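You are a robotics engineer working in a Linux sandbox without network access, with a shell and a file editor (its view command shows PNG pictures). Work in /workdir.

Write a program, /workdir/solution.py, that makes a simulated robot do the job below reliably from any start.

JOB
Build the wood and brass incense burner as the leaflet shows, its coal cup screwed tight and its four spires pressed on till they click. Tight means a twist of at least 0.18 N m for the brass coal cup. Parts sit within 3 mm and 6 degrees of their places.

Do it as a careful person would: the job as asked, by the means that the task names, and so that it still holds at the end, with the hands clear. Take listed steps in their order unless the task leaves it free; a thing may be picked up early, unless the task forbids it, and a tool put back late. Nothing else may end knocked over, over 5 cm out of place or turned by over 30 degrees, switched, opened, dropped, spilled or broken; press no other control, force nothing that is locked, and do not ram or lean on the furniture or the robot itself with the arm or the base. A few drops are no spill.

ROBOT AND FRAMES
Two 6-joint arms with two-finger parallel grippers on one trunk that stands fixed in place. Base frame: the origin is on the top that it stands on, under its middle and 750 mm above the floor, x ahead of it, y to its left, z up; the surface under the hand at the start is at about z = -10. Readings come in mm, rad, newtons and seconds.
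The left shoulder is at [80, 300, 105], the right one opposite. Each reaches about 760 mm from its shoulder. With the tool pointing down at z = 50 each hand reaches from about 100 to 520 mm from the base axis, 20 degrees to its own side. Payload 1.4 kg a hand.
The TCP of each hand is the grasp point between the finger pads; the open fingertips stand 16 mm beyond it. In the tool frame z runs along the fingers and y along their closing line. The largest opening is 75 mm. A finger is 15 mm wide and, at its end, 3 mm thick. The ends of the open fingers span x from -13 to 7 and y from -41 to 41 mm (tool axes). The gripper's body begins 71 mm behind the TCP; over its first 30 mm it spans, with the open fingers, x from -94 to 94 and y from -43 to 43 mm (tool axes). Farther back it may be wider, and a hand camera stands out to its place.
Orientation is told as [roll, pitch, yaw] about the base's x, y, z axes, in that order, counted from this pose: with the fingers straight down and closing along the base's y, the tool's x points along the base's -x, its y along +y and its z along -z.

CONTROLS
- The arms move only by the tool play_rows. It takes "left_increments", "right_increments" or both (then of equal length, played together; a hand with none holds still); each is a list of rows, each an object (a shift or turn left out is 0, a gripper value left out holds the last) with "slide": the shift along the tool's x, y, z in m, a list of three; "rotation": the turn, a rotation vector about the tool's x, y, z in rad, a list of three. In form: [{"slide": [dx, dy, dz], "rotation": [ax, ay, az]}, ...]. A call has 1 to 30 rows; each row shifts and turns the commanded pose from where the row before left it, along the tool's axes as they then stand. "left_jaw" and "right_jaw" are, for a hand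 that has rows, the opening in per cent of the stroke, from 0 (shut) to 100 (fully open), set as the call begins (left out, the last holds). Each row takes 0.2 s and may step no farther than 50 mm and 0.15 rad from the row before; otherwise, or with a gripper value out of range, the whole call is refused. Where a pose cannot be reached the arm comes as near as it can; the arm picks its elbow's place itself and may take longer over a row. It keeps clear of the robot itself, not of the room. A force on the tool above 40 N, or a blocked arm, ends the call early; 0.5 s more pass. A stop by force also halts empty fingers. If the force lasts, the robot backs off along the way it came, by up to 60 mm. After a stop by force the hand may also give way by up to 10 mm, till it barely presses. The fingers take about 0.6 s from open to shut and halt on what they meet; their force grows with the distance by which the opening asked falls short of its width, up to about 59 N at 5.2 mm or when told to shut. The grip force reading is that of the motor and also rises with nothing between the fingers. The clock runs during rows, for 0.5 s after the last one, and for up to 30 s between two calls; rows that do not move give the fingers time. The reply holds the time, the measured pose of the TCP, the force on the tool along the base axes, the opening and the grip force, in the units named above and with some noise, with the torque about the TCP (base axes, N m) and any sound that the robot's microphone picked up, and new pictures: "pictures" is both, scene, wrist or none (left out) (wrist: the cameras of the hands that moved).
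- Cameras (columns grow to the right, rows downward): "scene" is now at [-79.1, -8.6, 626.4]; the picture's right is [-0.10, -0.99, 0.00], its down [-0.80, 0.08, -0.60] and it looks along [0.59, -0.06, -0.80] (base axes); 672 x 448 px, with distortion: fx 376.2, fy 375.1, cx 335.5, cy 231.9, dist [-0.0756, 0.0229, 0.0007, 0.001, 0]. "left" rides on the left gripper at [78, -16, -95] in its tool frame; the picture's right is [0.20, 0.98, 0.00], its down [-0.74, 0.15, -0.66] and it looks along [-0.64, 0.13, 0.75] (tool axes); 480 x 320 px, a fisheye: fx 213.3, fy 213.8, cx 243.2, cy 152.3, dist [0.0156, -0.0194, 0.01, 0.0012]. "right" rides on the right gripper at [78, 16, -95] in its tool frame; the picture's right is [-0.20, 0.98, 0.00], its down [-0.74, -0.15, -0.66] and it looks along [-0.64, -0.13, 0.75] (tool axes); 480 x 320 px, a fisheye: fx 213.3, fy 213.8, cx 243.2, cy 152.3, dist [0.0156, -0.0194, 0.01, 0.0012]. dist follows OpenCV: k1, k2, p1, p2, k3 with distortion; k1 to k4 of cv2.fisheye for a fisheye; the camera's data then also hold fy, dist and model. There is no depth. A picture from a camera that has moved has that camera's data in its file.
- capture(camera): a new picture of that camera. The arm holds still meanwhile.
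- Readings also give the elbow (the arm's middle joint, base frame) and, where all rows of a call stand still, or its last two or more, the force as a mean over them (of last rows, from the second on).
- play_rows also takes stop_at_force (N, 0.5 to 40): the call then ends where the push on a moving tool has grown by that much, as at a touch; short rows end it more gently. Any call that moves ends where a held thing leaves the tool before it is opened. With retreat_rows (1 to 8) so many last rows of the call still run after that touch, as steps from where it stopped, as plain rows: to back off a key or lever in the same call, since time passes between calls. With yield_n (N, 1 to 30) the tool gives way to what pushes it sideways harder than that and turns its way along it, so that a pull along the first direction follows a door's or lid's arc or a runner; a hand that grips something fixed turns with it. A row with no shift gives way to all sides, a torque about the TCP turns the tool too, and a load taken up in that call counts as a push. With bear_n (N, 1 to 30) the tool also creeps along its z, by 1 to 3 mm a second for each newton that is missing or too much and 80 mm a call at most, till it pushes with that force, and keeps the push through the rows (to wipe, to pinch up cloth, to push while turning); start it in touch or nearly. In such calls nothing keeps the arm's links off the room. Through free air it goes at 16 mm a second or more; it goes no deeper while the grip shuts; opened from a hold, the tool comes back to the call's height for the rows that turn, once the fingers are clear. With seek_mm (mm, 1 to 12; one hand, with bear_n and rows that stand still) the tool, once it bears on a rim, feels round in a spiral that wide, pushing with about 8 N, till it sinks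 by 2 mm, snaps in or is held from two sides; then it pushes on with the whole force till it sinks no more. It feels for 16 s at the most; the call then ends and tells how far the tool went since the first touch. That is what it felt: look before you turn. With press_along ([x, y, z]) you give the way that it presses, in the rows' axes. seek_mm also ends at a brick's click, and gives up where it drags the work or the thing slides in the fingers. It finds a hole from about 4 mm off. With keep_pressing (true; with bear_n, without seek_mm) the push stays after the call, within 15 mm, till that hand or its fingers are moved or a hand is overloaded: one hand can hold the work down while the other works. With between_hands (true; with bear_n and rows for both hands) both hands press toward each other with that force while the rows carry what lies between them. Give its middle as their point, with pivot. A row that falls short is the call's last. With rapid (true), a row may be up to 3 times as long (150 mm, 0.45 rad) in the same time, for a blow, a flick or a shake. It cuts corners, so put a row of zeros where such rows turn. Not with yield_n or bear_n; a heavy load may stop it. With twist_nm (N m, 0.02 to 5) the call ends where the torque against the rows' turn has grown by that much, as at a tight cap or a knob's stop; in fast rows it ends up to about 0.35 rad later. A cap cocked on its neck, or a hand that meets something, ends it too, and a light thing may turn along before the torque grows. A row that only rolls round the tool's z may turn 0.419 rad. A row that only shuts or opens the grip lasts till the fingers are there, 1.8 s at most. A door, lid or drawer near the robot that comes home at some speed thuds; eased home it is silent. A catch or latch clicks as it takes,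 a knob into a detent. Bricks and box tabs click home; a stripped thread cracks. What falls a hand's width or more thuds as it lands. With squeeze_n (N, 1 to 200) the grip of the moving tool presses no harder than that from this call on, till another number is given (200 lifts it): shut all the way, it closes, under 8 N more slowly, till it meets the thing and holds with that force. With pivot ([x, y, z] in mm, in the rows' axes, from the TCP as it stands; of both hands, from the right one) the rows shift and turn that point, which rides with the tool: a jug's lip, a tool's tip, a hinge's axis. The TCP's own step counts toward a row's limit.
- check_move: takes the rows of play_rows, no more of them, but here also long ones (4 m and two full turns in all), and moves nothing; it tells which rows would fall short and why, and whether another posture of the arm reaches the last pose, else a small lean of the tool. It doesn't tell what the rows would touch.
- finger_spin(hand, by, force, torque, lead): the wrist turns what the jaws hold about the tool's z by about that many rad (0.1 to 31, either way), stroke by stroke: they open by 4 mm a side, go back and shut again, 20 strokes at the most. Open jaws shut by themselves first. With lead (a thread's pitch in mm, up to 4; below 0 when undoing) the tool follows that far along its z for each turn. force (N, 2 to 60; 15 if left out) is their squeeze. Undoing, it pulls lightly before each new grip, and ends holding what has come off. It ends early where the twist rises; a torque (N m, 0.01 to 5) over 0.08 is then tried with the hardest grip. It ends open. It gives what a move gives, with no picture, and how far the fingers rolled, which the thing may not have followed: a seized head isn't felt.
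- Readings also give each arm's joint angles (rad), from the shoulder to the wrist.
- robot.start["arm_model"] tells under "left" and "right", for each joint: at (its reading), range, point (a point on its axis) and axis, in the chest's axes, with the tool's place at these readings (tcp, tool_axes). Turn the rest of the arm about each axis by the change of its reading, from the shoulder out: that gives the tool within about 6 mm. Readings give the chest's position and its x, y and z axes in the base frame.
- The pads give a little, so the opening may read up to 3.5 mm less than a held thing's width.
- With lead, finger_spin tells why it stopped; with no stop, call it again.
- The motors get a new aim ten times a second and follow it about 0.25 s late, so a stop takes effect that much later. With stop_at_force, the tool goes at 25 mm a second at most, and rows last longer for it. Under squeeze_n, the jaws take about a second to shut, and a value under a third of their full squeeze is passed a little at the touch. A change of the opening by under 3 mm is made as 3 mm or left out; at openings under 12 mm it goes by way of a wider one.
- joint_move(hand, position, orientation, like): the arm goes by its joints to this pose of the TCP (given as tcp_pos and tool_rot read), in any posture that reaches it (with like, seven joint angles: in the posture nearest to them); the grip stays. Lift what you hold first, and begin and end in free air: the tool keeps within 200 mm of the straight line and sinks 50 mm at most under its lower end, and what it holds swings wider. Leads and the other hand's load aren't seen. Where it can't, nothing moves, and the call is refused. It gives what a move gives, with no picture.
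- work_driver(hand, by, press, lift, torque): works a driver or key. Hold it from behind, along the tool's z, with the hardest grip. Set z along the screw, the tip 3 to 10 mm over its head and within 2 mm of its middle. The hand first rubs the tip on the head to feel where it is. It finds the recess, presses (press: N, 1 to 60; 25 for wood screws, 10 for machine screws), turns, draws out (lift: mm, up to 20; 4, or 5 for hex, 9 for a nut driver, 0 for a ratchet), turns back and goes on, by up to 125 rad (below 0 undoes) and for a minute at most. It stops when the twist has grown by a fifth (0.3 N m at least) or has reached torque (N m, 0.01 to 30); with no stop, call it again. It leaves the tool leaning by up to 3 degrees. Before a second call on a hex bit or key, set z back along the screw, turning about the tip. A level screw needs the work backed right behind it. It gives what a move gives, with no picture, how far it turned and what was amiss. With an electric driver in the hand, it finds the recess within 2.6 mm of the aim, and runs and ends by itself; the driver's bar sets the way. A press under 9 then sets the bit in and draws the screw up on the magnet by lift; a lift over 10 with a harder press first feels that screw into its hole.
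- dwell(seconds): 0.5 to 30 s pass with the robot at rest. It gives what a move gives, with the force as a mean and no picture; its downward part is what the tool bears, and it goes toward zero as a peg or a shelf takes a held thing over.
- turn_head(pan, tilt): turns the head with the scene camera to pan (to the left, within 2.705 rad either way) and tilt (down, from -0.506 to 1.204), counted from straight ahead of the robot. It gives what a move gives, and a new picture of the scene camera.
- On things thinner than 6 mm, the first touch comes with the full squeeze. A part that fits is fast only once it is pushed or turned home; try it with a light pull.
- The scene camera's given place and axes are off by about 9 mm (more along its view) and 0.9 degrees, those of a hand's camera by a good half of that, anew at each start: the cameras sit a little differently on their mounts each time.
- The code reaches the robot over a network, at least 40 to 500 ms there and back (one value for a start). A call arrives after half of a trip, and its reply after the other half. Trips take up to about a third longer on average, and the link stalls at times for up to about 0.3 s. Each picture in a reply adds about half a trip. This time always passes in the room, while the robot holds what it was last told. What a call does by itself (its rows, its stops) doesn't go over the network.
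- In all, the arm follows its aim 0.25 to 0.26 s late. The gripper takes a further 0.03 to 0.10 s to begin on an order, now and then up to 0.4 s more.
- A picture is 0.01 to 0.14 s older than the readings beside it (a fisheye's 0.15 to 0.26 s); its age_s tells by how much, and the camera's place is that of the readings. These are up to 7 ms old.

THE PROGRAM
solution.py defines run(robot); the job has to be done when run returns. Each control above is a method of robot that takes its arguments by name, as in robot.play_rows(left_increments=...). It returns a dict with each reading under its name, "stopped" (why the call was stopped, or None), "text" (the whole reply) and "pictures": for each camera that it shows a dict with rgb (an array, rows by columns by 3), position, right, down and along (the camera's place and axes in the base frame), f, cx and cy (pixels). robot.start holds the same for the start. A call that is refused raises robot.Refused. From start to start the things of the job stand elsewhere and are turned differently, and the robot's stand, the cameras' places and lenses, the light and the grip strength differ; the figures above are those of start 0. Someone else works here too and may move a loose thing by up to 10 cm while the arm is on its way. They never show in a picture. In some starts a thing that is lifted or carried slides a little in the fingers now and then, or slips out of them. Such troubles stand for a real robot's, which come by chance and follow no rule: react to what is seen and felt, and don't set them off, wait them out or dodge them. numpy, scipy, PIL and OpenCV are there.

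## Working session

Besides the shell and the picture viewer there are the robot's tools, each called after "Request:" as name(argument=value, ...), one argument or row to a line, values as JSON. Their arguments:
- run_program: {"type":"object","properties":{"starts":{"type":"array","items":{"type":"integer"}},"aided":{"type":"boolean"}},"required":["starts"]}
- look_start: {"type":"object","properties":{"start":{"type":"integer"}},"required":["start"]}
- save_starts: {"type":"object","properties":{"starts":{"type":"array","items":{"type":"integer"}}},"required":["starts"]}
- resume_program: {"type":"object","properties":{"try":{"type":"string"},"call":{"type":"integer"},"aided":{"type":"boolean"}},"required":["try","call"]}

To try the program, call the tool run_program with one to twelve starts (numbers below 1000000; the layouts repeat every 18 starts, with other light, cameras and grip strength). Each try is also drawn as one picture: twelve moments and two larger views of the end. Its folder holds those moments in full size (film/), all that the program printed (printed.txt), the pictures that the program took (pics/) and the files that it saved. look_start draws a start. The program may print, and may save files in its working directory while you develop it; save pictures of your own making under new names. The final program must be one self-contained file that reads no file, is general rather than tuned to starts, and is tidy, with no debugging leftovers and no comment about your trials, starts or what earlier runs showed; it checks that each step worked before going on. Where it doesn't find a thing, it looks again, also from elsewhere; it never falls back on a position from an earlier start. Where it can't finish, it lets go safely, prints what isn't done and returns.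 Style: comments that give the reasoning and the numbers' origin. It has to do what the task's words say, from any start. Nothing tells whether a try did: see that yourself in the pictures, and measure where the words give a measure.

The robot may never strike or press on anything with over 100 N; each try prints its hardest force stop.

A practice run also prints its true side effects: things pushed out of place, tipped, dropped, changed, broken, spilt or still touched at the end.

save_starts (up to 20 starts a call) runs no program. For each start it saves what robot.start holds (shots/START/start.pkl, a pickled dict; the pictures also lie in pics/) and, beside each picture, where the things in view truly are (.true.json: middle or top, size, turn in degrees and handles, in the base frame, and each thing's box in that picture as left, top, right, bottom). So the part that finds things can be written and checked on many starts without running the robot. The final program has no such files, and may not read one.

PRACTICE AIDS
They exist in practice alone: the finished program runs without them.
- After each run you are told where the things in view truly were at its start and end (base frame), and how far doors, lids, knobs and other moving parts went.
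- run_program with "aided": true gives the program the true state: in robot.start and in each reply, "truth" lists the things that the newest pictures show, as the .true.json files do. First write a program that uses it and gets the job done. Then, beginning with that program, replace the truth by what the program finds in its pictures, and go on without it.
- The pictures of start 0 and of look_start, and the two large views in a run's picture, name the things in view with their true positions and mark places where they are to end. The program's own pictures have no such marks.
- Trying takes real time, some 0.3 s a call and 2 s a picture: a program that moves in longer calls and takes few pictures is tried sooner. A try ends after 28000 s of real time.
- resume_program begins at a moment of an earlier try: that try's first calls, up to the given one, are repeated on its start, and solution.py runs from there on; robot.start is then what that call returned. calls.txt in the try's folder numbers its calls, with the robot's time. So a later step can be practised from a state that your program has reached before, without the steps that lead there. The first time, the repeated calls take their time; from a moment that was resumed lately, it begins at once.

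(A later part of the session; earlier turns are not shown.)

```bash
cd /workdir && ls && wc -l src/*.py && cat src/a_geometry.py src/c_parts.py
```

```text
__pycache__
dev
pics
runs
shots
solution.py
src
start0
v
   122 src/a_geometry.py
   199 src/b_shapes.py
   133 src/c_parts.py
   249 src/d_vision.py
   156 src/e_arm.py
   197 src/f_belief.py
   136 src/g_hand.py
   214 src/h_world.py
   154 src/i_search.py
   160 src/j_plan.py
   109 src/k_survey.py
   372 src/l_job.py
  2201 total
import collections
import contextlib
import functools
import itertools

import cv2
import numpy as np
from scipy import ndimage
from scipy.linalg import block_diag
from scipy.sparse.csgraph import dijkstra
from scipy.spatial import ConvexHull
from scipy.spatial.transform import Rotation

# --------------------------------------------------------------------------------------
# Poses are 4 x 4 matrices in mm, alone or in stacks. A small motion is six numbers:
# a shift and a rotation vector.
# --------------------------------------------------------------------------------------

UP = np.array([0.0, 0.0, 1.0])
DOWN = np.diag([-1.0, 1.0, -1.0])  # the tool's axes at roll = pitch = yaw = 0
DEG = np.pi / 180
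X, Y, Z = range(3)


def turn(axis, angle):
    """The rotation matrices about X, Y or Z."""
    result = np.tile(np.eye(3), np.shape(angle) + (1, 1))
    i, j = (axis + 1) % 3, (axis + 2) % 3
    result[..., i, i] = result[..., j, j] = np.cos(angle)
    result[..., j, i], result[..., i, j] = np.sin(angle), -np.sin(angle)
    return result


def rot(vector):
    return cv2.Rodrigues(np.array(vector, float))[0]


def rotvec(matrix):
    return Rotation.from_matrix(matrix).as_rotvec()


def norm(v):
    return np.sqrt(np.square(v).sum(-1))


def unit(v):
    return np.asarray(v, float) / np.maximum(norm(v), 1e-9)[..., None]


def wrap(angle, period=2 * np.pi):
    return (angle + period / 2) % period - period / 2


def swing(a, b):
    """The shortest turn that takes the direction a to b, as a rotation vector."""
    axis = np.cross(a, b)
    return unit(axis) * np.arctan2(norm(axis), np.dot(a, b))


def pose(place=(0, 0, 0), axes=np.eye(3)):
    stack = np.broadcast_shapes(np.shape(place)[:-1], np.shape(axes)[:-2])
    result = np.tile(np.eye(4), stack + (1, 1))
    result[..., :3, :3], result[..., :3, 3] = axes, place
    return result


def inverse(frame):
    return np.linalg.inv(frame)


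def apply(frame, points):
    points = np.asarray(points, float)
    if points.ndim == 1:
        return frame[..., :3, :3] @ points + frame[..., :3, 3]
    return points @ np.swapaxes(frame[..., :3, :3], -1, -2) + frame[..., None, :3, 3]


def shifted(frame, shift):
    return pose(frame[..., :3, 3] + shift, frame[..., :3, :3])


def spun(frame, angle):
    """The pose turned about its own z."""
    return frame @ pose(axes=turn(Z, angle))


def about(point, axes):
    """The motion that turns by a rotation matrix about a point."""
    return pose(point - axes @ point, axes)


def nudged(frame, motion):
    """The pose after a small motion along its own axes."""
    return frame @ pose(motion[:3], rot(motion[3:]))


def motion(start, end):
    """The small motion that nudges one pose into another."""
    step = inverse(start) @ end
    return np.r_[step[:3, 3], rotvec(step[:3, :3])]


def adjoint(frame):
    """The matrix that restates a small motion of a pose about the origin of its parent."""
    axes = frame[:3, :3]
    return np.block([[axes, np.cross(frame[:3, 3], axes.T).T], [0 * axes, axes]])


def bearing(vector):
    return np.arctan2(vector[..., 1], vector[..., 0])


def lean(frame):
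    """The angle between a pose's z and that of its parent."""
    return np.arccos(np.clip(frame[..., 2, 2], -1, 1))


def between(a, b, share):
    axes = a[:3, :3] @ rot(share * motion(a, b)[3:])
    return pose(a[:3, 3] + share * (b[:3, 3] - a[:3, 3]), axes)


# --------------------------------------------------------------------------------------
# The parts. Their profiles were fitted to close pictures, to about 0.3 mm. A part's origin
# is the middle of its lower end, and its z points up when it is in its place.
# --------------------------------------------------------------------------------------

FOOT_TOP, ROD_TOP = 53.4, 150.6
TENON, SHAFT = 11.0, 64.0  # a pillar's ends, and its length between them (the spindle's too)
HEAD_FLOOR, HEAD_RIM, PIN = 22.0, 48.0, 8.5
CUP_RIM, DOME_LIP = 54.0, 6.2
THREAD, PITCH = 4.0, 1.0  # how far the cup is screwed down, and how far with each turn
WALL_SLOPE = np.arctan2(60 - 46.1, HEAD_RIM - HEAD_FLOOR)  # of the head's outer faces
SPINS = np.arange(0, 360, 15) * DEG


def mirrored(half, length):
    return half + [(r, length - z) for r, z in half[::-1]]


def grip(point, depth, tilt, axes=np.eye(3)):
    """The tool with a point at some depth between its pads, and its camera side tilted down."""
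    return pose(point, axes @ turn(Y, -tilt * DEG) @ DOWN) @ pose([1, 0, -depth])


class Kind:
    """A kind of thing. The first of its bodies is the main one."""

    def __init__(self, name, bodies, marks=()):
        self.name, self.shape, self.body = name, Shape(bodies, marks), bodies[0]


class Part(Kind):
    """A kind of round or square thing.

    rests: the leans, in degrees, in which it can lie on the table, the usual one first;
    width: between the pads when it is held; hold: the height on it that the pads take;
    depth: how far beyond the TCP that is; tilts: the tool's, in degrees, the best first;
    travel: how far it sinks from where it first meets its peg or hole to its seat;
    weight: in newtons."""

    def __init__(self, name, bodies, marks=(), rests=(0,), width=0, hold=0, depth=0, tilts=(),
                 travel=0, weight=0.3):
        super().__init__(name, bodies, marks)
        self.rests, self.width, self.hold, self.depth = rests, width, hold, depth
        self.travel, self.weight = travel, weight
        self.radius, self.height = self.body.start.max(0)
        self.reversal = pose(UP * self.height, DOWN)  # turns it end for end
        self.spins = SPINS[::6] if self.body.square else SPINS
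        self.grips = [(grip(UP * hold, depth, tilt), abs(tilt - tilts[0]) / 40) for tilt in tilts]
        # A few points on its edges, about a centimetre apart, stand for it when it is carried.
        points = np.vstack([body.creases[:, 0] + body.at for body in bodies])
        cells = points // min(self.radius, 15)
        self.skin = points[np.unique(cells, axis=0, return_index=True)[1]]

    def span(self, hold):
        """Its width between the pads in a grip, which is the tool's pose in its own frame."""
        return self.height if abs(hold[2, 1]) > 0.9 else self.width

    def resting(self, rest, headings):
        """Its poses on a level face, with its middle over that face's origin."""
        sine, cosine = np.sin(rest * DEG), np.cos(rest * DEG)
        place = [-sine * self.height / 2, 0, (self.body.start @ [sine, -cosine]).max()]
        return pose(axes=turn(Z, headings)) @ pose(place, turn(Y, rest * DEG))


FOOT = Part('foot',
            [Body(WOOD, [(0, 0), (62, 0), (62, 10.9), (57.4, 10.9), (43.7, 40), (46, 41),
                         (46, FOOT_TOP), (0, FOOT_TOP)], square=True),
             Body(BRASS, [(0, FOOT_TOP), (2.8, FOOT_TOP), (2.8, ROD_TOP - 1.5), (1.6, ROD_TOP),
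                          (0, ROD_TOP)])],
            [(ring(4.6, *corner * 30, FOOT_TOP), HOLE, WOOD) for corner in CORNERS]
            + panels(51.5, 25.8, -25.3 * DEG, (35, 9.2), 12.6, 6))
HOLDER = Part('pillar holder', [Body(BEECH, [(0, 0), (50, 0), (50, 20), (0, 20)], square=True)])
TIN = Part('tin of polish', [Body(BRASS, [(0, 0), (39.5, 0), (39.5, 28), (0, 28)])])
SPINDLE = Part('spindle',
               [Body(RED, mirrored([(0, 0), (12.7, 0), (12.7, 7.7), (7.9, 14), (11.4, 23),
                                    (12.2, 29)], SHAFT))],
               [(ring(4, 0, 0, SHAFT), HOLE, RED)],
               rests=(0, 90), width=26, hold=60, depth=5, tilts=(30, 20, 10, 0, -12, 40, 50, 60, 72),
               travel=ROD_TOP - FOOT_TOP)
PILLAR = Part('pillar',
              [Body(WOOD, mirrored([(0, 0), (3.1, 0), (4.3, 1.5), (4.3, TENON), (8.7, TENON),
                                    (8.7, 18.5), (8.2, 24.2), (6.4, 27.2), (8.1, 40)],
                                   SHAFT + 2 * TENON))],
              rests=(90,), width=18, hold=70, depth=5, tilts=(32, 22, 10, 0, -12, 42, 52, 62, 74),
              travel=TENON)
HEAD = Part('head',
            [Body(WOOD, [(0, 0), (46.1, 0), (46.1, 21.7), (60, HEAD_RIM), (45.1, HEAD_RIM),
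                         (36, HEAD_FLOOR), (0, HEAD_FLOOR)], square=True)]
            + [Body(BRASS, [(0, 0), (2.3, 0), (2.3, PIN - 1), (1.4, PIN), (0, PIN)],
                    at=(*corner * 53, HEAD_RIM)) for corner in CORNERS],
            [(ring(3.7, 0, 0, HEAD_FLOOR), HOLE, WOOD)] + panels(53.3, 35, WALL_SLOPE, (38.5, 9.3), 13.8, 6.2),
            width=13.5, weight=1.8, travel=ROD_TOP - FOOT_TOP - SHAFT)
CUP = Part('coal cup',
           [Body(BRASS, [(0, 0), (15.7, 0), (15.5, 15.6), (23.8, 25.4), (27.3, 37.6),
                         (27.5, CUP_RIM), (25, CUP_RIM), (24.5, 38), (15, 23), (0, 23)])],
           rests=(0, 71), width=55, weight=1.5, hold=46, depth=6, tilts=(28, 18, 5, -8, 38, 48, 58),
           travel=HEAD.travel - HEAD_FLOOR)
SPIRE = Part('spire',
             [Body(BRASS, [(0, 0), (7.3, 0), (7.3, 2.7), (6.5, 5), (7.3, 7.5), (7.2, 16.7),
                           (4.6, 23.2), (1, 33), (0, 33)])],
             [(ring(3, 0, 0, 0)[::-1], HOLE, BRASS)],
             rests=(90, 0), width=14.5, hold=13, depth=10, tilts=(30, 20, 10, 0, 40, 48, 56), travel=PIN)
DOME = Part('dome',
            [Body(BRASS, [(0, 0), (24, 0), (24, DOME_LIP), (28, DOME_LIP), (27.2, 8.5), (23.6, 16),
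                          (18.5, 22), (12, 26.8), (5.4, 31), (6.8, 35), (6.8, 45.6), (0, 50.5)])],
            rests=(0, 119), width=14, hold=41, depth=10, tilts=(35, 25, 12, 0, -12, 45, 55),
            travel=DOME_LIP)
# The head is wider than the hand opens, so it is taken by a wall. It would swing till the
# wall's outer face lay flat on a pad, so the tool leans by that slope from the outset.
HEAD.grips = [(grip([0, -49.5, 39.5], 7, tilt, turn(X, WALL_SLOPE) @ turn(Z, side)),
               abs(tilt - 15) / 40) for tilt in (-10, 2, 15, 28, 40) for side in (0, np.pi)]

# In the leaflet's order: what each kind of part goes on, and its seats there.
SEATS = {SPINDLE: (FOOT, [pose(FOOT_TOP * UP)]),
         PILLAR: (FOOT, [pose([*corner * 30, FOOT_TOP - TENON]) for corner in CORNERS]),
         HEAD: (FOOT, [pose((FOOT_TOP + SHAFT) * UP)]),
         CUP: (HEAD, [pose(HEAD_FLOOR * UP)]),
         SPIRE: (HEAD, [pose([*corner * 53, HEAD_RIM]) for corner in CORNERS]),
         DOME: (CUP, [pose((CUP_RIM - DOME_LIP) * UP)])}
HOLDER_SEATS = [pose([*corner * 26, HOLDER.height - TENON]) for corner in CORNERS]

# The leaflet is an A3 card that leans back on a prop; its x runs to the reader's right.
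LEAFLET_FACE = pose([0, -97, 0], turn(X, 63.2 * DEG))
LEAFLET = Kind('leaflet',
               [Block(TABLE, *[np.array([[x, -97, 0], [x, 97, 0], [x, 37, 265]], float)
                               for x in (-210, 210)], False)],
               [(apply(LEAFLET_FACE, (CORNERS * 34 + [102, 49]) @ np.eye(2, 3)), WOOD, TABLE)])
# The middles of its printed pictures, the dark square "from above" first.
LEAFLET_PRINT = apply(LEAFLET_FACE, np.array(
    [[102, 49], [-100, 30], [-100, 71], [-149, 118], [-48, 125], [-149, 203], [-49, 201],
     [52, 200], [153, 233]]) @ np.eye(2, 3))
```

```bash
cd /workdir && cat src/g_hand.py src/h_world.py
```

```text
# --------------------------------------------------------------------------------------
# The hands, in true poses.
# --------------------------------------------------------------------------------------

# Balls that cover an arm, from its pictures: the link (6 is the tool), the place, the radius.
ARM_BALLS = ([(1, (0, 0, z), 48) for z in (130, 175, 220, 264)]
             + [(2, (x, 0, 60), 44) for x in (50, 100, 150, 200, 245)]
             + [(3, (0, 0, -74), 42), (3, (55, 0, -65), 44), (6, (-44, 0, -125), 40)]
             + [(6, (x, y, -82), 22) for x in (-78, -55, -33, -10) for y in (-22, 0, 22)])
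# The robot's own fixed parts, fitted to where check_move draws the line: the camera's pole,
# and the arms' shoulders on their plates.
FIXTURES = ([Body(FINGER, [(0, 0), (53, 0), (53, 58), (34, 62), (34, 102), (20, 110), (20, 250),
                           (0, 250)]),
             Body(FINGER, [(0, 0), (60, 0), (60, 450), (0, 450)], at=(-45, 0, 250))]
            + [Body(FINGER, [(0, 0), (55, 0), (68, 25), (68, 60), (55, 95), (25, 120), (0, 120)],
                    at=(60, y, 60)) for y in (300, -300)]
            + [Body(FINGER, [(0, 0), (39, 0), (39, 66), (0, 66)], True, (60, y + aside, 0))
               for y in (300, -300) for aside in (-66, 0, 66)])
PARKED = np.array([0, -0.7, 1.8, 0.4, 0, 0])  # reared up, out of the scene camera's view


@functools.lru_cache(None)
def finger_balls(opening):
    """Rows of x, y, z and radius for balls that fill both fingers."""
    sections, balls = np.array(FINGER_SECTIONS)[::-1], []
    for z in (14, 8, 1, -7, -17, -29, -43, -59):
        rear, front, inner, outer = (np.interp(z, sections[:, 0], column) for column in sections.T[1:])
        radius = (outer - inner) / 2 + 0.5
        count = int((front - rear) / max(2 * radius, 6)) + 1
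        balls += [(x, side * (opening + inner + outer) / 2, z, radius) for side in (1, -1)
                  for x in np.linspace(rear + radius, front - radius, count)]
    roots = [(x, side * (opening / 2 + 20), -63, 10) for x in (-86, 0) for side in (1, -1)]
    return np.array(balls + roots)


class Hand(Arm):
    """An arm with its gripper and its camera, moved by where they are believed to be."""

    def __init__(self, link, belief, name, side):
        super().__init__(link, name, side)
        self.linkage = Linkage(belief, self)
        self.tool = Frame(belief, self.linkage, pose(), variances(2, 0.7))
        mount = inverse(self.read) @ View(link.reply['pictures'][name]).given
        self.camera = Frame(belief, self.tool, mount, variances([3.5, 3.5, 7], 0.4))
        root = np.array([0, 0, -95])  # where the camera's bracket leaves the gripper
        self.cover = ARM_BALLS + [(6, root + share * (apply(mount, -12 * UP) - root), radius)
                                  for share, radius in ((0.3, 14), (0.6, 14), (1, 21))]
        self.held = self.origin = None  # the thing in it, and where that was taken from

    def parked(self):
        return norm(self.solve(self.command) - PARKED) < 0.15

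    def holds(self, thing):
        """Whether the opening suits a thing; the pads give by up to 3.5 mm."""
        return -5 < self.opening - thing.kind.span(thing.sees(self.tool)) < 3

    def posture(self, tools):
        """The joint readings that put the tool at these true poses."""
        ends = inverse(self.linkage.parent.pose) @ tools @ inverse(self.tool.local)
        angles = self.solve(shifted(ends, self.base))
        return angles - self.linkage.bend(angles)

    def balls(self, postures, opening=None, skin=None):
        """Middles and radii of balls that cover the arm, and if asked its fingers and load."""
        stand = self.linkage.parent.pose @ pose(-self.base)
        links = [stand @ link for link in self.chain(postures + self.linkage.bend(postures))]
        links[6] = links[6] @ self.tool.local
        middles = [apply(links[link], [place]) for link, place, _ in self.cover]
        radii = [radius for *_, radius in self.cover]
        if opening is not None:
            middles.append(apply(links[6], finger_balls(round(opening))[:, :3]))
            radii += list(finger_balls(round(opening))[:, 3])
        if skin is not None:
            middles.append(apply(links[6], skin))
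            radii += [3] * len(skin)
        return np.concatenate(middles, -2), np.array(radii)

    def leeway(self, postures, opening):
        """How much nearer to its own body the robot would let the gripper come. It judges
        that by its readings, and the balls tell its verdict to within 8 mm."""
        *links, tool = self.chain(postures)
        balls = np.vstack([finger_balls(round(opening))]
                          + [[*place, radius] for link, place, radius in self.cover if link == 6])
        middles = apply(tool, balls[:, :3])
        gaps = np.min([body.distance(middles) for body in FIXTURES], 0) - balls[:, 3]
        camera = apply(inverse(links[1]) @ tool, balls[-1, :3])  # as seen from the upper arm
        return np.minimum(gaps.min(-1), norm(np.minimum(camera, [np.inf, np.inf, 0])) - 52) - 5

    def nudge(self, tool, step=8, ease=0, **options):
        """Move the command by as much as the tool is off a pose, and ease a share of any
        sideways push."""
        angles = (self.solve(self.command) + self.posture(tool) - self.solve(self.read)
                  - ease * self.give(self.tip())[:, :2] @ self.push()[:2])
        angles = np.clip(angles, LOWEST - 0.1 * np.eye(6)[2], HIGHEST)
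        self.move(self.line(self.chain(angles)[-1], step), **options)

    def tip(self):
        """The held thing's lower end, or else the fingertips, in the tool's frame."""
        return self.held.local[:3, 3] if self.held else 8 * UP

    def burden(self):
        """The joints' lag under the weight of the held thing."""
        if not self.held:
            return 0
        kind = self.held.kind
        return self.give(apply(self.held.local, kind.body.middle))[:, Z] * kind.weight

    def push(self):
        """The force and torque that the tip exerts.

        The joints' lag tells this better than the force reading. Friction blurs it by 0.3
        degrees and the command by 0.7 mm, so the likeliest push is taken, not the exact one."""
        give = self.give(self.tip())
        likely = np.diag([4.0, 4, 15, 100, 100, 300]) ** 2
        blur = inverse(self.jacobian(self.solve(self.read)))[:, :3] * (3 if self.adrift else 0.7)
        spread = give @ likely @ give.T + blur @ blur.T + np.eye(6) * (0.3 * DEG) ** 2
        return likely @ give.T @ inverse(spread) @ (self.lag() - self.burden())

    def reach(self, tool, point, within=(0.6, 0.6, 1)):
        """Bring a point of the tool to its place, though the joints stick and slip."""
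        for _ in range(8):
            if norm((apply(tool, point) - apply(self.tool.pose, point)) / within) < 1:
                break
            self.nudge(tool)
            if norm(self.push()[:3]) > 7:
                raise Mishap(f'the {self.name} hand met something on its way')

    def exert(self, tool, point, force):
        """Take a pose in which a point of the tool presses down with a force.

        A command that merely went deeper would make the soft wrist push sideways too."""
        angles = self.posture(tool)
        angles = np.clip(angles - force * self.give(point, angles)[:, Z], LOWEST, HIGHEST)
        self.move(self.line(self.chain(angles)[-1], 5, 0.13))


# --------------------------------------------------------------------------------------
# The table with all that is on it: looking at it, and keeping clear of it.
# --------------------------------------------------------------------------------------

SEEN = 0.45  # a thing is taken as seen when this share of its edges lies where it should


class World:
    """The link to the robot, and all that is known of it and of the things."""

    def __init__(self, robot):
        self.robot, self.reply = robot, robot.start
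        self.belief = Belief()
        # The top lies up to a centimetre under the base's origin.
        self.table = Frame(self.belief, None, pose(-5 * UP), variances([0.01, 0.01, 4], 0.01))
        self.hands = [Hand(self, self.belief, 'left', 1), Hand(self, self.belief, 'right', -1)]
        self.neck = Frame(self.belief, None, pose(), variances(0, 0))
        self.eye = Frame(self.belief, self.neck, pose(), variances([6, 6, 12], 0.8))
        self.stock = [Thing(self.belief, kind) for kind in
                      [LEAFLET, FOOT, HEAD, HOLDER, TIN, CUP, DOME, SPINDLE] + [PILLAR, SPIRE] * 4]
        self.heard = ''
        self.setbacks, self.dice = 0, np.random.default_rng(0)
        for hand in self.hands:
            self.see_fingers(hand, View(robot.start['pictures'][hand.name]))

    @property
    def things(self):
        return [thing for thing in self.stock if thing.known]

    def all(self, kind):
        return [thing for thing in self.stock if thing.kind is kind]

    def call(self, control, **arguments):
        try:
            self.reply = getattr(self.robot, control)(**arguments)
        except self.robot.Refused as refusal:
            raise Mishap(f'{control} was refused: {refusal}') from refusal
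        self.heard += str(self.reply.get('heard') or '')
        for hand in self.hands:
            hand.hear(self.reply)
            hand.linkage.follow()
        return self.reply

    def picture(self, hand=None):
        """A new picture from a hand's camera, or from the scene camera, and that camera."""
        name = hand.name if hand else 'scene'
        view = View(self.robot.capture(camera=name)['pictures'][name])
        if not hand:
            self.neck.local = view.given
        return view, hand.camera if hand else self.eye

    def see_fingers(self, hand, view):
        """The fingers' outline tells how the camera sits on its mount."""
        noise = variances(0.3, 0.2)
        fit = Fit(view, [(fingers(hand.opening, 3), hand.camera.sees(hand.tool))],
                  self.belief.spread(hand.camera, hand.tool) + noise)
        if fit.quality > SEEN:
            self.belief.learn(hand.camera, hand.tool, fit.frame, fit.spread, noise)

    def scene(self, camera, but=()):
        """All that a camera may have in view, in its frame."""
        eye = inverse(camera.pose)
        scene = [(thing.kind.shape, eye @ thing.pose) for thing in self.things if thing not in but]
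        for hand in self.hands:
            middles, radii = hand.balls(hand.linkage.angles)
            count = len(ARM_BALLS) if camera is hand.camera else None
            scene += [(fingers(hand.opening), eye @ hand.tool.pose),
                      (Shape([Balls(middles[:count], radii[:count])]), eye)]
        return scene

    def orient(self, view, camera, thing):
        """Which way a lying thing points is hard to tell from afar, so a close look tries others."""
        spread = self.belief.spread(camera, thing) + thing.level(5, 10)
        scene = self.scene(camera, [thing])

        def quality(change):
            return Fit(view, [(thing.kind.shape, camera.sees(thing) @ change)] + scene,
                       restated(spread, inverse(change))).quality

        present = quality(pose())
        if present < 0.8:
            best = max(inverse(thing.pose) @ about(thing.middle, turn(Z, SPINS)) @ thing.pose, key=quality)
            if quality(best) > max(present + 0.1, 0.6):
                thing.restate(best)

    def see(self, view, camera, thing):
        """Correct the belief by a thing's outline.

        Returns how well it fits, 0 if it is not there, or None if it is hidden."""
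        if view.fisheye and thing.parent is self.table and lean(thing.pose) > 20 * DEG:
            self.orient(view, camera, thing)
        start = camera.sees(thing)
        # What a fit cannot know: the model's size is good to 0.3 per cent, which tells as distance.
        middle = thing.kind.body.middle
        noise = variances(0.15, 0.25)
        noise[:3, :3] += np.outer(*[0.003 * (inverse(start)[:3, 3] - middle)] * 2)
        noise = restated(noise, pose(middle))
        scene = [(thing.kind.shape, start)] + self.scene(camera, [thing])
        tight = self.belief.spread(camera, thing) + noise
        # What is fitted, or shown by other things in this picture to be in place, has not moved.
        doubted = (self.belief.chain(camera, thing) - view.confirmed
                   - {other for other in self.stock if other.fitted})
        slack, slopes = self.belief.slack(doubted), self.belief.slopes(camera, thing)
        fit, loose = Fit(view, scene, tight), Fit(view, scene, tight + slopes @ slack @ slopes.T)
        if (loose.quality > max(SEEN, fit.quality - 0.03)
                and loose.evidence(loose.prior) > loose.evidence(tight) + 5):
            fit = loose
        if fit.quality <= SEEN or fit.surprise() > 40:
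            return 0 if fit.visible() else None
        self.belief.cov += slack * (fit is loose)
        self.belief.learn(camera, thing, fit.frame, fit.spread, noise)
        view.confirmed |= doubted | {thing}
        return fit.quality

    def look(self, hand, things):
        """Take a picture and look for these things in it, in their order. Returns those seen."""
        view, camera = self.picture(hand)
        return [thing for thing in things if self.see(view, camera, thing)]

    def around(self, place, reach):
        """The things near a place, the large ones, which fix the camera's pose best, first."""
        near = [thing for thing in self.things if thing.kind not in (LEAFLET, TIN)
                and norm(thing.middle - place) < reach + thing.kind.body.extent]
        return sorted(near, key=lambda thing: -thing.kind.body.extent)

    def gaps(self, points, but=()):
        """How far points are from the nearest thing."""
        gaps = np.full(points.shape[:-1], float(NEAR))
        for thing in self.things:
            if thing not in but:
                local = apply(inverse(thing.pose), points)
                for body in thing.kind.shape.bodies:
                    gaps = np.minimum(gaps, body.distance(local))
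        return gaps

    def clearance(self, hand, postures, opening, but=(), skin=None):
        """How near the arm, and the skin of what it holds, come to anything in each posture."""
        middles, radii = hand.balls(postures, opening, skin)
        bulky = len(hand.cover)
        heights = middles[..., 2] - self.table.pose[2, 3]
        # Fingers and load may all but touch the table.
        heights[..., bulky:] += 14 * (heights[..., bulky:] - radii[bulky:] + 1.5)
        gaps = np.minimum(heights, self.gaps(middles, but))
        other = self.hands[hand is self.hands[0]]
        for middle, radius in zip(*other.balls(PARKED)):
            gaps[..., :bulky] = np.minimum(gaps[..., :bulky],
                                           norm(middles[..., :bulky, :] - middle) - radius - 20)
        return np.minimum((gaps - radii).min(-1), hand.leeway(postures, opening))

    def stops(self, hand, end):
        """Postures by which a way may leave its end: over it, round about, and drawn in."""
        shifts = np.vstack([np.outer([40, 80, 130, 190, 260], UP),
                            self.dice.normal(UP, 0.8, (40, 3)) * np.linspace(20, 140, 40)[:, None]])
        raised = np.clip(hand.solve(shifted(hand.chain(end)[-1], shifts)),
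                         np.minimum(end, LOWEST + 0.1), np.maximum(end, HIGHEST - 0.06))
        return np.vstack([raised, [end[0], -0.25, 1.4, 1.3, 0, 0], [end[0], *PARKED[1:]]])

    def route(self, hand, goal, opening):
        """Postures that lead to a goal high over the things, by the shortest way that is clear."""
        ends = np.array([hand.solve(hand.command), goal])
        skin = apply(hand.held.local, hand.held.kind.skin) if hand.held else None
        places = hand.chain(ends)[-1][:, :3, 3]
        tight = self.clearance(hand, ends, opening, [hand.held], skin)

        def risk(postures):
            """The cost of coming within 30 mm of things, or within 110 mm of the table, where
            one may have been moved to. Less is asked near the way's ends."""
            tools = hand.chain(postures)[-1]
            offsets = tools[:, None, :3, 3] - places
            gaps = self.clearance(hand, postures, opening, [hand.held], skin)
            wish = np.minimum(30, (tight + 0.25 * norm(offsets)).min(1))
            low = apply(tools, [[0, 0, 16]] if skin is None else skin)[..., 2].min(1)
            sunk = np.minimum(110, 0.8 * norm(offsets[..., :2]).min(1)) - low
            return np.where(gaps < np.minimum(wish - 3, wish / 3), np.inf,
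                            np.maximum(wish - gaps - 2, 0) / 4 + np.maximum(sunk, 0) / 20)

        stops = np.vstack([ends] + [self.stops(hand, end) for end in ends])
        lengths, risks = norm(stops[:, None] - stops) + 0.15, risk(stops)
        # A leg is checked in full only once it is part of the way that seems best.
        costs, checked = lengths + np.maximum(risks[:, None], risks), set()
        while True:
            totals, onward = dijkstra(costs, indices=1, return_predecessors=True)
            if np.isinf(totals[0]):
                raise Mishap(f'there is no clear way for the {hand.name} arm')
            way = [0]
            while way[-1] != 1:
                way.append(onward[way[-1]])
            legs = set(zip(way, way[1:])) - checked
            if not legs:
                return stops[way[1:]]
            for a, b in legs:
                leg = np.linspace(stops[a], stops[b], int(lengths[a, b] / 0.035))
                costs[a, b] = costs[b, a] = lengths[a, b] + risk(leg).max()
            checked |= legs

    def travel(self, hand, goal, opening=None):
        """Go to a posture through free air, with the other arm out of the way."""
        other = self.hands[hand is self.hands[0]]
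        if goal is not PARKED:
            self.park(other)
        for _ in range(3):
            way = self.route(hand, goal, max(hand.opening, opening or 0))
            trouble = hand.play(hand.sweep(way, *((30, 0.11) if hand.held else ())), opening, 1)
            if not trouble:
                return hand.anchor()
            if self.reply['stopped']:  # a row that merely fell short is worth another try
                break
        raise Mishap(f'the {hand.name} arm stopped: {trouble}')

    def park(self, hand):
        if not hand.parked():
            self.travel(hand, PARKED)
```

```bash
cd /workdir && cat src/j_plan.py src/k_survey.py
```

```text
# --------------------------------------------------------------------------------------
# Planning: which hand takes a thing how, so that it can also put it where it is to go.
# Costs are about 1 for an awkward but sound choice, and infinite for an impossible one.
# --------------------------------------------------------------------------------------

def wide(kind, hold):
    """The opening in which a hand comes to a thing and leaves it."""
    return min(kind.span(hold) + (12 if kind is SPIRE else 18), 75)


def backed(tools, distance):
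    """Tools drawn back, half along the fingers and half upward: the grasp stays in view."""
    return shifted(tools, distance * unit(UP - tools[..., :3, 2]))


def awkwardness(world, hand, stages, thing, opening=75, caution=1):
    """The cost of each of some alternatives, given the tool's poses (stages x alternatives).

    A plan is made with caution, so that it still holds when things are seen better."""
    postures = hand.posture(np.array(stages))
    spare = room(postures).min(0)
    costs = np.full(len(spare), np.inf)
    able = spare > 0.01 + 0.03 * caution
    if able.any():
        postures = postures[:, able]
        gap = world.clearance(hand, postures, opening, [thing]).min(0)
        stretch = np.maximum(1 - postures[0, :, 2], 0)  # a straight arm is soft and inexact
        balks = sum(2 * np.exp(-norm(postures - other).min(0) / 0.3) for other in hand.balked)
        costs[able] = (3 * np.exp(-spare[able] / 0.07) + postures[0, :, 4:] ** 2 @ [0.4, 0.08]
                       + np.where(gap > 1.5 * caution - 0.5, 6 * np.exp(-gap / 4), np.inf)
                       + stretch + caution * balks)
    # After setbacks chance has a say, so that the same failing choice is not made for ever.
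    return costs + 0.3 * caution * min(world.setbacks, 4) * world.dice.random(len(costs))


def grips(kind, frame, cramped):
    """The ways to hold a thing that rests in a pose: its own pose (which end counts as its
    top), the grip, the tool's poses that give that grip, and its cost."""
    ends = [frame, frame @ kind.reversal] if kind in (PILLAR, SPINDLE) else [frame]
    for end in ends:
        if lean(end) < 20 * DEG:
            for hold, cost in kind.grips:
                yield end, hold, spun(end, kind.spins) @ hold, cost
        elif lean(end) < 150 * DEG and not kind.body.square:
            # Where room is short, the hand may lean aside, or take a spire by base and tip.
            skews = range(0, 360, 90 if cramped and kind is SPIRE else 180)
            rolls = np.array([0, 13, -13] if cramped else [0]) * DEG
            for skew, tilt, roll in itertools.product(skews, range(-52, 53, 13), rolls):
                endwise = skew % 180 > 0
                point = kind.body.middle if endwise else UP * kind.hold
                # The fingertips, 16 mm past the TCP and 11 wide, stay 1.5 mm over the table.
                height = apply(kind.resting(lean(end) / DEG, 0), point)[2] - 1.5
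                height -= 5.5 * abs(np.sin(tilt * DEG)) + (kind.width / 2 + 3) * abs(roll)
                depth = max(kind.depth, 16 - height / np.cos(tilt * DEG))
                axes = turn(Z, bearing(end[:3, 2]) + skew * DEG) @ turn(X, roll)
                tool = grip(apply(end, point), depth, tilt, axes)
                if depth < 14:
                    yield end, inverse(end) @ tool, tool[None], (tilt / 40) ** 2 + 2 * endwise + 8 * abs(roll)


def takings(world, hand, thing, hold, tools, caution=1):
    stages = [tools, backed(tools, 20), backed(tools, 50), shifted(tools, 25 * UP)]
    return awkwardness(world, hand, stages, thing, wide(thing.kind, hold), caution)


class Goal:
    """Seats on a base, in every spin, of which any will do for a kind of thing."""

    def __init__(self, kind, base, seats):
        self.base, self.travel = base, kind.travel if isinstance(base, Thing) else 5
        self.seats = np.concatenate([spun(seat, kind.spins) for seat in seats])


def puttings(world, hand, thing, hold, goal, caution=1):
    """The cost of putting a thing, held in some grip, into each seat of a goal."""
    seats = goal.base.pose @ goal.seats
    tools = seats @ hold
    above = shifted(tools, (goal.travel + 12) * UP)
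    stages = [tools, backed(tools, 20), backed(tools, 45), above]
    costs = awkwardness(world, hand, stages, thing, wide(thing.kind, hold), caution)
    if goal.base is not world.table and thing.kind.span(hold) != thing.kind.width:
        costs[:] = np.inf  # a pad covers its hole
    if np.isfinite(costs).any():  # the hand's camera should see where the thing goes in
        mouths = seats[:, :3, 3] + (goal.travel + 3) * UP
        sight = np.linspace(mouths, (above @ hand.camera.local)[:, :3, 3], 20)[2:14]
        costs += 0.7 * (world.gaps(sight, [thing]).min(0) < 4)
        if thing.kind is CUP and goal.base is not world.table:  # it needs room to be turned
            costs += 6 / (costs < costs.min() + 1.5).sum()
    return costs


Way = collections.namedtuple('Way', 'cost thing hand end tool goal', defaults=[np.inf] + [None] * 5)


def cheapest(ways):
    return min(ways, key=lambda way: way.cost, default=Way())


def ways_to_take(world, thing, frame, cramped=False):
    """All ways to take a thing from a pose, the best first."""
    ways = []
    for hand, (end, hold, tools, cost) in itertools.product(world.hands, grips(thing.kind, frame, cramped)):
        costs = cost + takings(world, hand, thing, hold, tools)
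        if np.isfinite(costs.min()):
            ways.append(Way(costs.min(), thing, hand, end, tools[costs.argmin()]))
    return sorted(ways, key=lambda way: way.cost)


def best_way(world, ways, goal):
    """Of some ways to take a thing, the best for bringing it straight to a goal."""
    best = Way()
    for way in ways:
        if way.cost < best.cost:
            costs = puttings(world, way.hand, way.thing, inverse(way.end) @ way.tool, goal)
            best = cheapest([best, way._replace(cost=way.cost + costs.min(), goal=goal)])
    return best


def direct_way(world, thing, goal):
    return best_way(world, ways_to_take(world, thing, thing.pose), goal)


def free_spots(world, thing):
    """Poses in which a thing can rest on the table between the arms, the best places first."""
    kind = thing.kind
    places = np.array([[x, y, 0] for x in range(200, 461, 35) for y in range(-175, 176, 35)])
    disc = np.vstack([ring(share * kind.body.extent, 0, 0, 8) for share in (0.2, 0.6, 1)])
    free = world.gaps(apply(world.table.pose, places[:, None] + disc), [thing]).min(1)
    for _ in range(4):
        best = (np.minimum(free, 45) - norm(places - [290, 0, 0]) / 20).argmax()
        if free[best] < 15:
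            break
        place = places[best]
        free[norm(places - place) < 90] = -np.inf
        if kind in (PILLAR, SPIRE):  # these stand too unsteadily
            yield from (pose(place + kind.radius * UP, turn(Z, SPINS[::3]) @ turn(Y, np.pi / 2))
                        @ pose(-kind.body.middle))
        else:
            yield from pose(place, turn(Z, SPINS[:6 if kind.body.square else 1:2]))


def plan(world, things, goal):
    """The best way for one of some things to a goal, or to a spot from which it can go on."""
    best = cheapest(direct_way(world, thing, goal) for thing in things)
    detour = 3.0  # setting down and taking up again is worth avoiding
    for thing in things:
        ways = ways_to_take(world, thing, thing.pose, True) if best.cost > detour + 2.5 else []
        best = cheapest([best, best_way(world, ways, goal)])
        for spot in free_spots(world, thing):
            if not ways or best.cost < ways[0].cost + detour + 2.5:
                break
            first = best_way(world, ways[:20], Goal(thing.kind, world.table, [spot]))
            if first.cost + detour < best.cost:
                second = best_way(world, ways_to_take(world, thing, world.table.pose @ spot), goal)
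                best = cheapest([best, first._replace(cost=first.cost + detour + second.cost)])
        if best.hand:
            return best
    raise Mishap(f'no hand can bring the {things[0].kind.name} to its place')


# --------------------------------------------------------------------------------------
# Looking round for the things, at the start and whenever one is not where it was.
# --------------------------------------------------------------------------------------

PANS = (0, 0.75, -0.75)  # with a tilt of 0.95 rad these views cover all that the arms reach
TOUR = [(250, 0)] + [(x, y * side) for side in (1, -1) for x, y in
                     ((450, 130), (250, 280), (430, 450), (220, 560), (0, 520), (80, 130))]


class Survey(World):

    def vacant(self, thing, base, seats):
        """The seats on a base that no other thing of the same kind has taken."""
        taken = [base.sees(other)[:2, 3] for other in self.all(thing.kind)
                 if other.parent is base and other is not thing]
        return [seat for seat in seats if all(norm(seat[:2, 3] - place) > 15 for place in taken)]

    def seat(self, thing, base, seat):
        thing.put(base, seat, variances([0.4, 0.4, 1], 1))
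        thing.slack = variances(2, 3)

    def scan(self, hand=None):
        """Take a picture, forget what has left its place on the table, and look for the lost."""
        view, camera = self.picture(hand)
        for thing in self.around(camera.pose[:3, 3], 300 if hand else np.inf):
            if self.see(view, camera, thing) == 0 and thing.parent is self.table and not hand:
                thing.lose()
        leaflet, = self.all(LEAFLET)
        if not hand and not leaflet.known:
            Search(self, view, camera).find_leaflet(leaflet)
        Search(self, view, camera).find_parts()
        # What has slipped from the fingers may have dropped into a seat.
        for thing in self.stock:
            if hand and thing.kind in SEATS:
                for kind, seats in [SEATS[thing.kind]] + [(HOLDER, HOLDER_SEATS)] * (thing.kind is PILLAR):
                    base, = self.all(kind)
                    for seat in self.vacant(thing, base, seats):
                        if not thing.parent and base in view.confirmed:
                            self.seat(thing, base, seat)
                            if (self.see(view, camera, thing) or 0) < 0.6:
                                thing.lose()

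    def face(self, pan):
        self.call('turn_head', pan=float(pan), tilt=0.95)

    def hover(self, place, thing):
        """Bring a free hand's camera to some 270 mm from a place. Returns that hand."""
        choices = []
        for hand, tilt in itertools.product(self.hands, (-35, -15, 5)):
            tools = (pose(place, turn(Z, SPINS)) @ grip(0 * UP, 0, tilt)
                     @ pose(1.2 * hand.camera.local[:3, 3]))
            costs = awkwardness(self, hand, [tools], thing) + (np.inf if hand.held else 0)
            choices.append(Way(costs.min(), hand=hand, tool=tools[costs.argmin()]))
        best = cheapest(choices)
        if np.isinf(best.cost):
            raise Mishap('no hand can look there')
        self.travel(best.hand, best.hand.posture(best.tool), 75)
        return best.hand

    def viewpoints(self, thing):
        """Move on from one view to the next, each time giving the hand whose camera has it,
        or None for the scene camera."""
        yield from [hand for hand in self.hands if not hand.parked()] + [None]
        if thing.pose[:2, 3].any():  # it has been seen before: under that place, and on the burner
            burner = [other.middle for other in self.things if other.rides_on(*self.all(FOOT))]
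            for place in [thing.middle * [1, 1, 0] + 60 * UP] + sorted(burner, key=UP.dot)[-1:]:
                with contextlib.suppress(Mishap):
                    yield self.hover(place, thing)
        for hand in self.hands:
            self.park(hand)
        for pan in PANS:
            yield self.face(pan)
        for hand, swivel in itertools.product(self.hands, (1.0, -0.7)):  # parked arms hide a strip
            with contextlib.suppress(Mishap):
                self.travel(hand, PARKED + swivel * hand.side * np.eye(6)[0])
                yield self.face(PANS[hand.side])
        for x, y in TOUR:
            with contextlib.suppress(Mishap):
                yield self.hover([x, y, 60], thing)

    def find(self, thing):
        """Look from more and more places till a thing is found, then face the burner again."""
        if thing.known:
            return
        for hand in self.viewpoints(thing):
            self.scan(hand)
            if thing.known:
                return self.face(bearing(self.all(FOOT)[0].middle - self.eye.pose[:3, 3]))
        raise Failure(f'the {thing.kind.name} cannot be found')

    def take_stock(self):
        for hand in self.hands:
            # Nothing is known yet. Rearing at the shoulder takes a hand up and no farther out.
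            hand.play(hand.sweep([hand.solve(hand.command) + [0, -0.5, 0.1, 0, 0, 0]]))
            self.park(hand)
        (leaflet,), (holder,), (foot,) = map(self.all, (LEAFLET, HOLDER, FOOT))
        for pillar, seat in zip(self.all(PILLAR), HOLDER_SEATS):
            self.seat(pillar, holder, seat)  # each is looked at closely before it is taken
        for pan in PANS:
            if not leaflet.known:
                self.face(pan)
                Search(self, *self.picture()).find_leaflet(leaflet)
        for pan in PANS:
            if len(self.things) < len(self.stock):
                self.face(pan)
                Search(self, *self.picture()).find_parts()
        self.face(bearing(foot.middle - self.eye.pose[:3, 3]))
```

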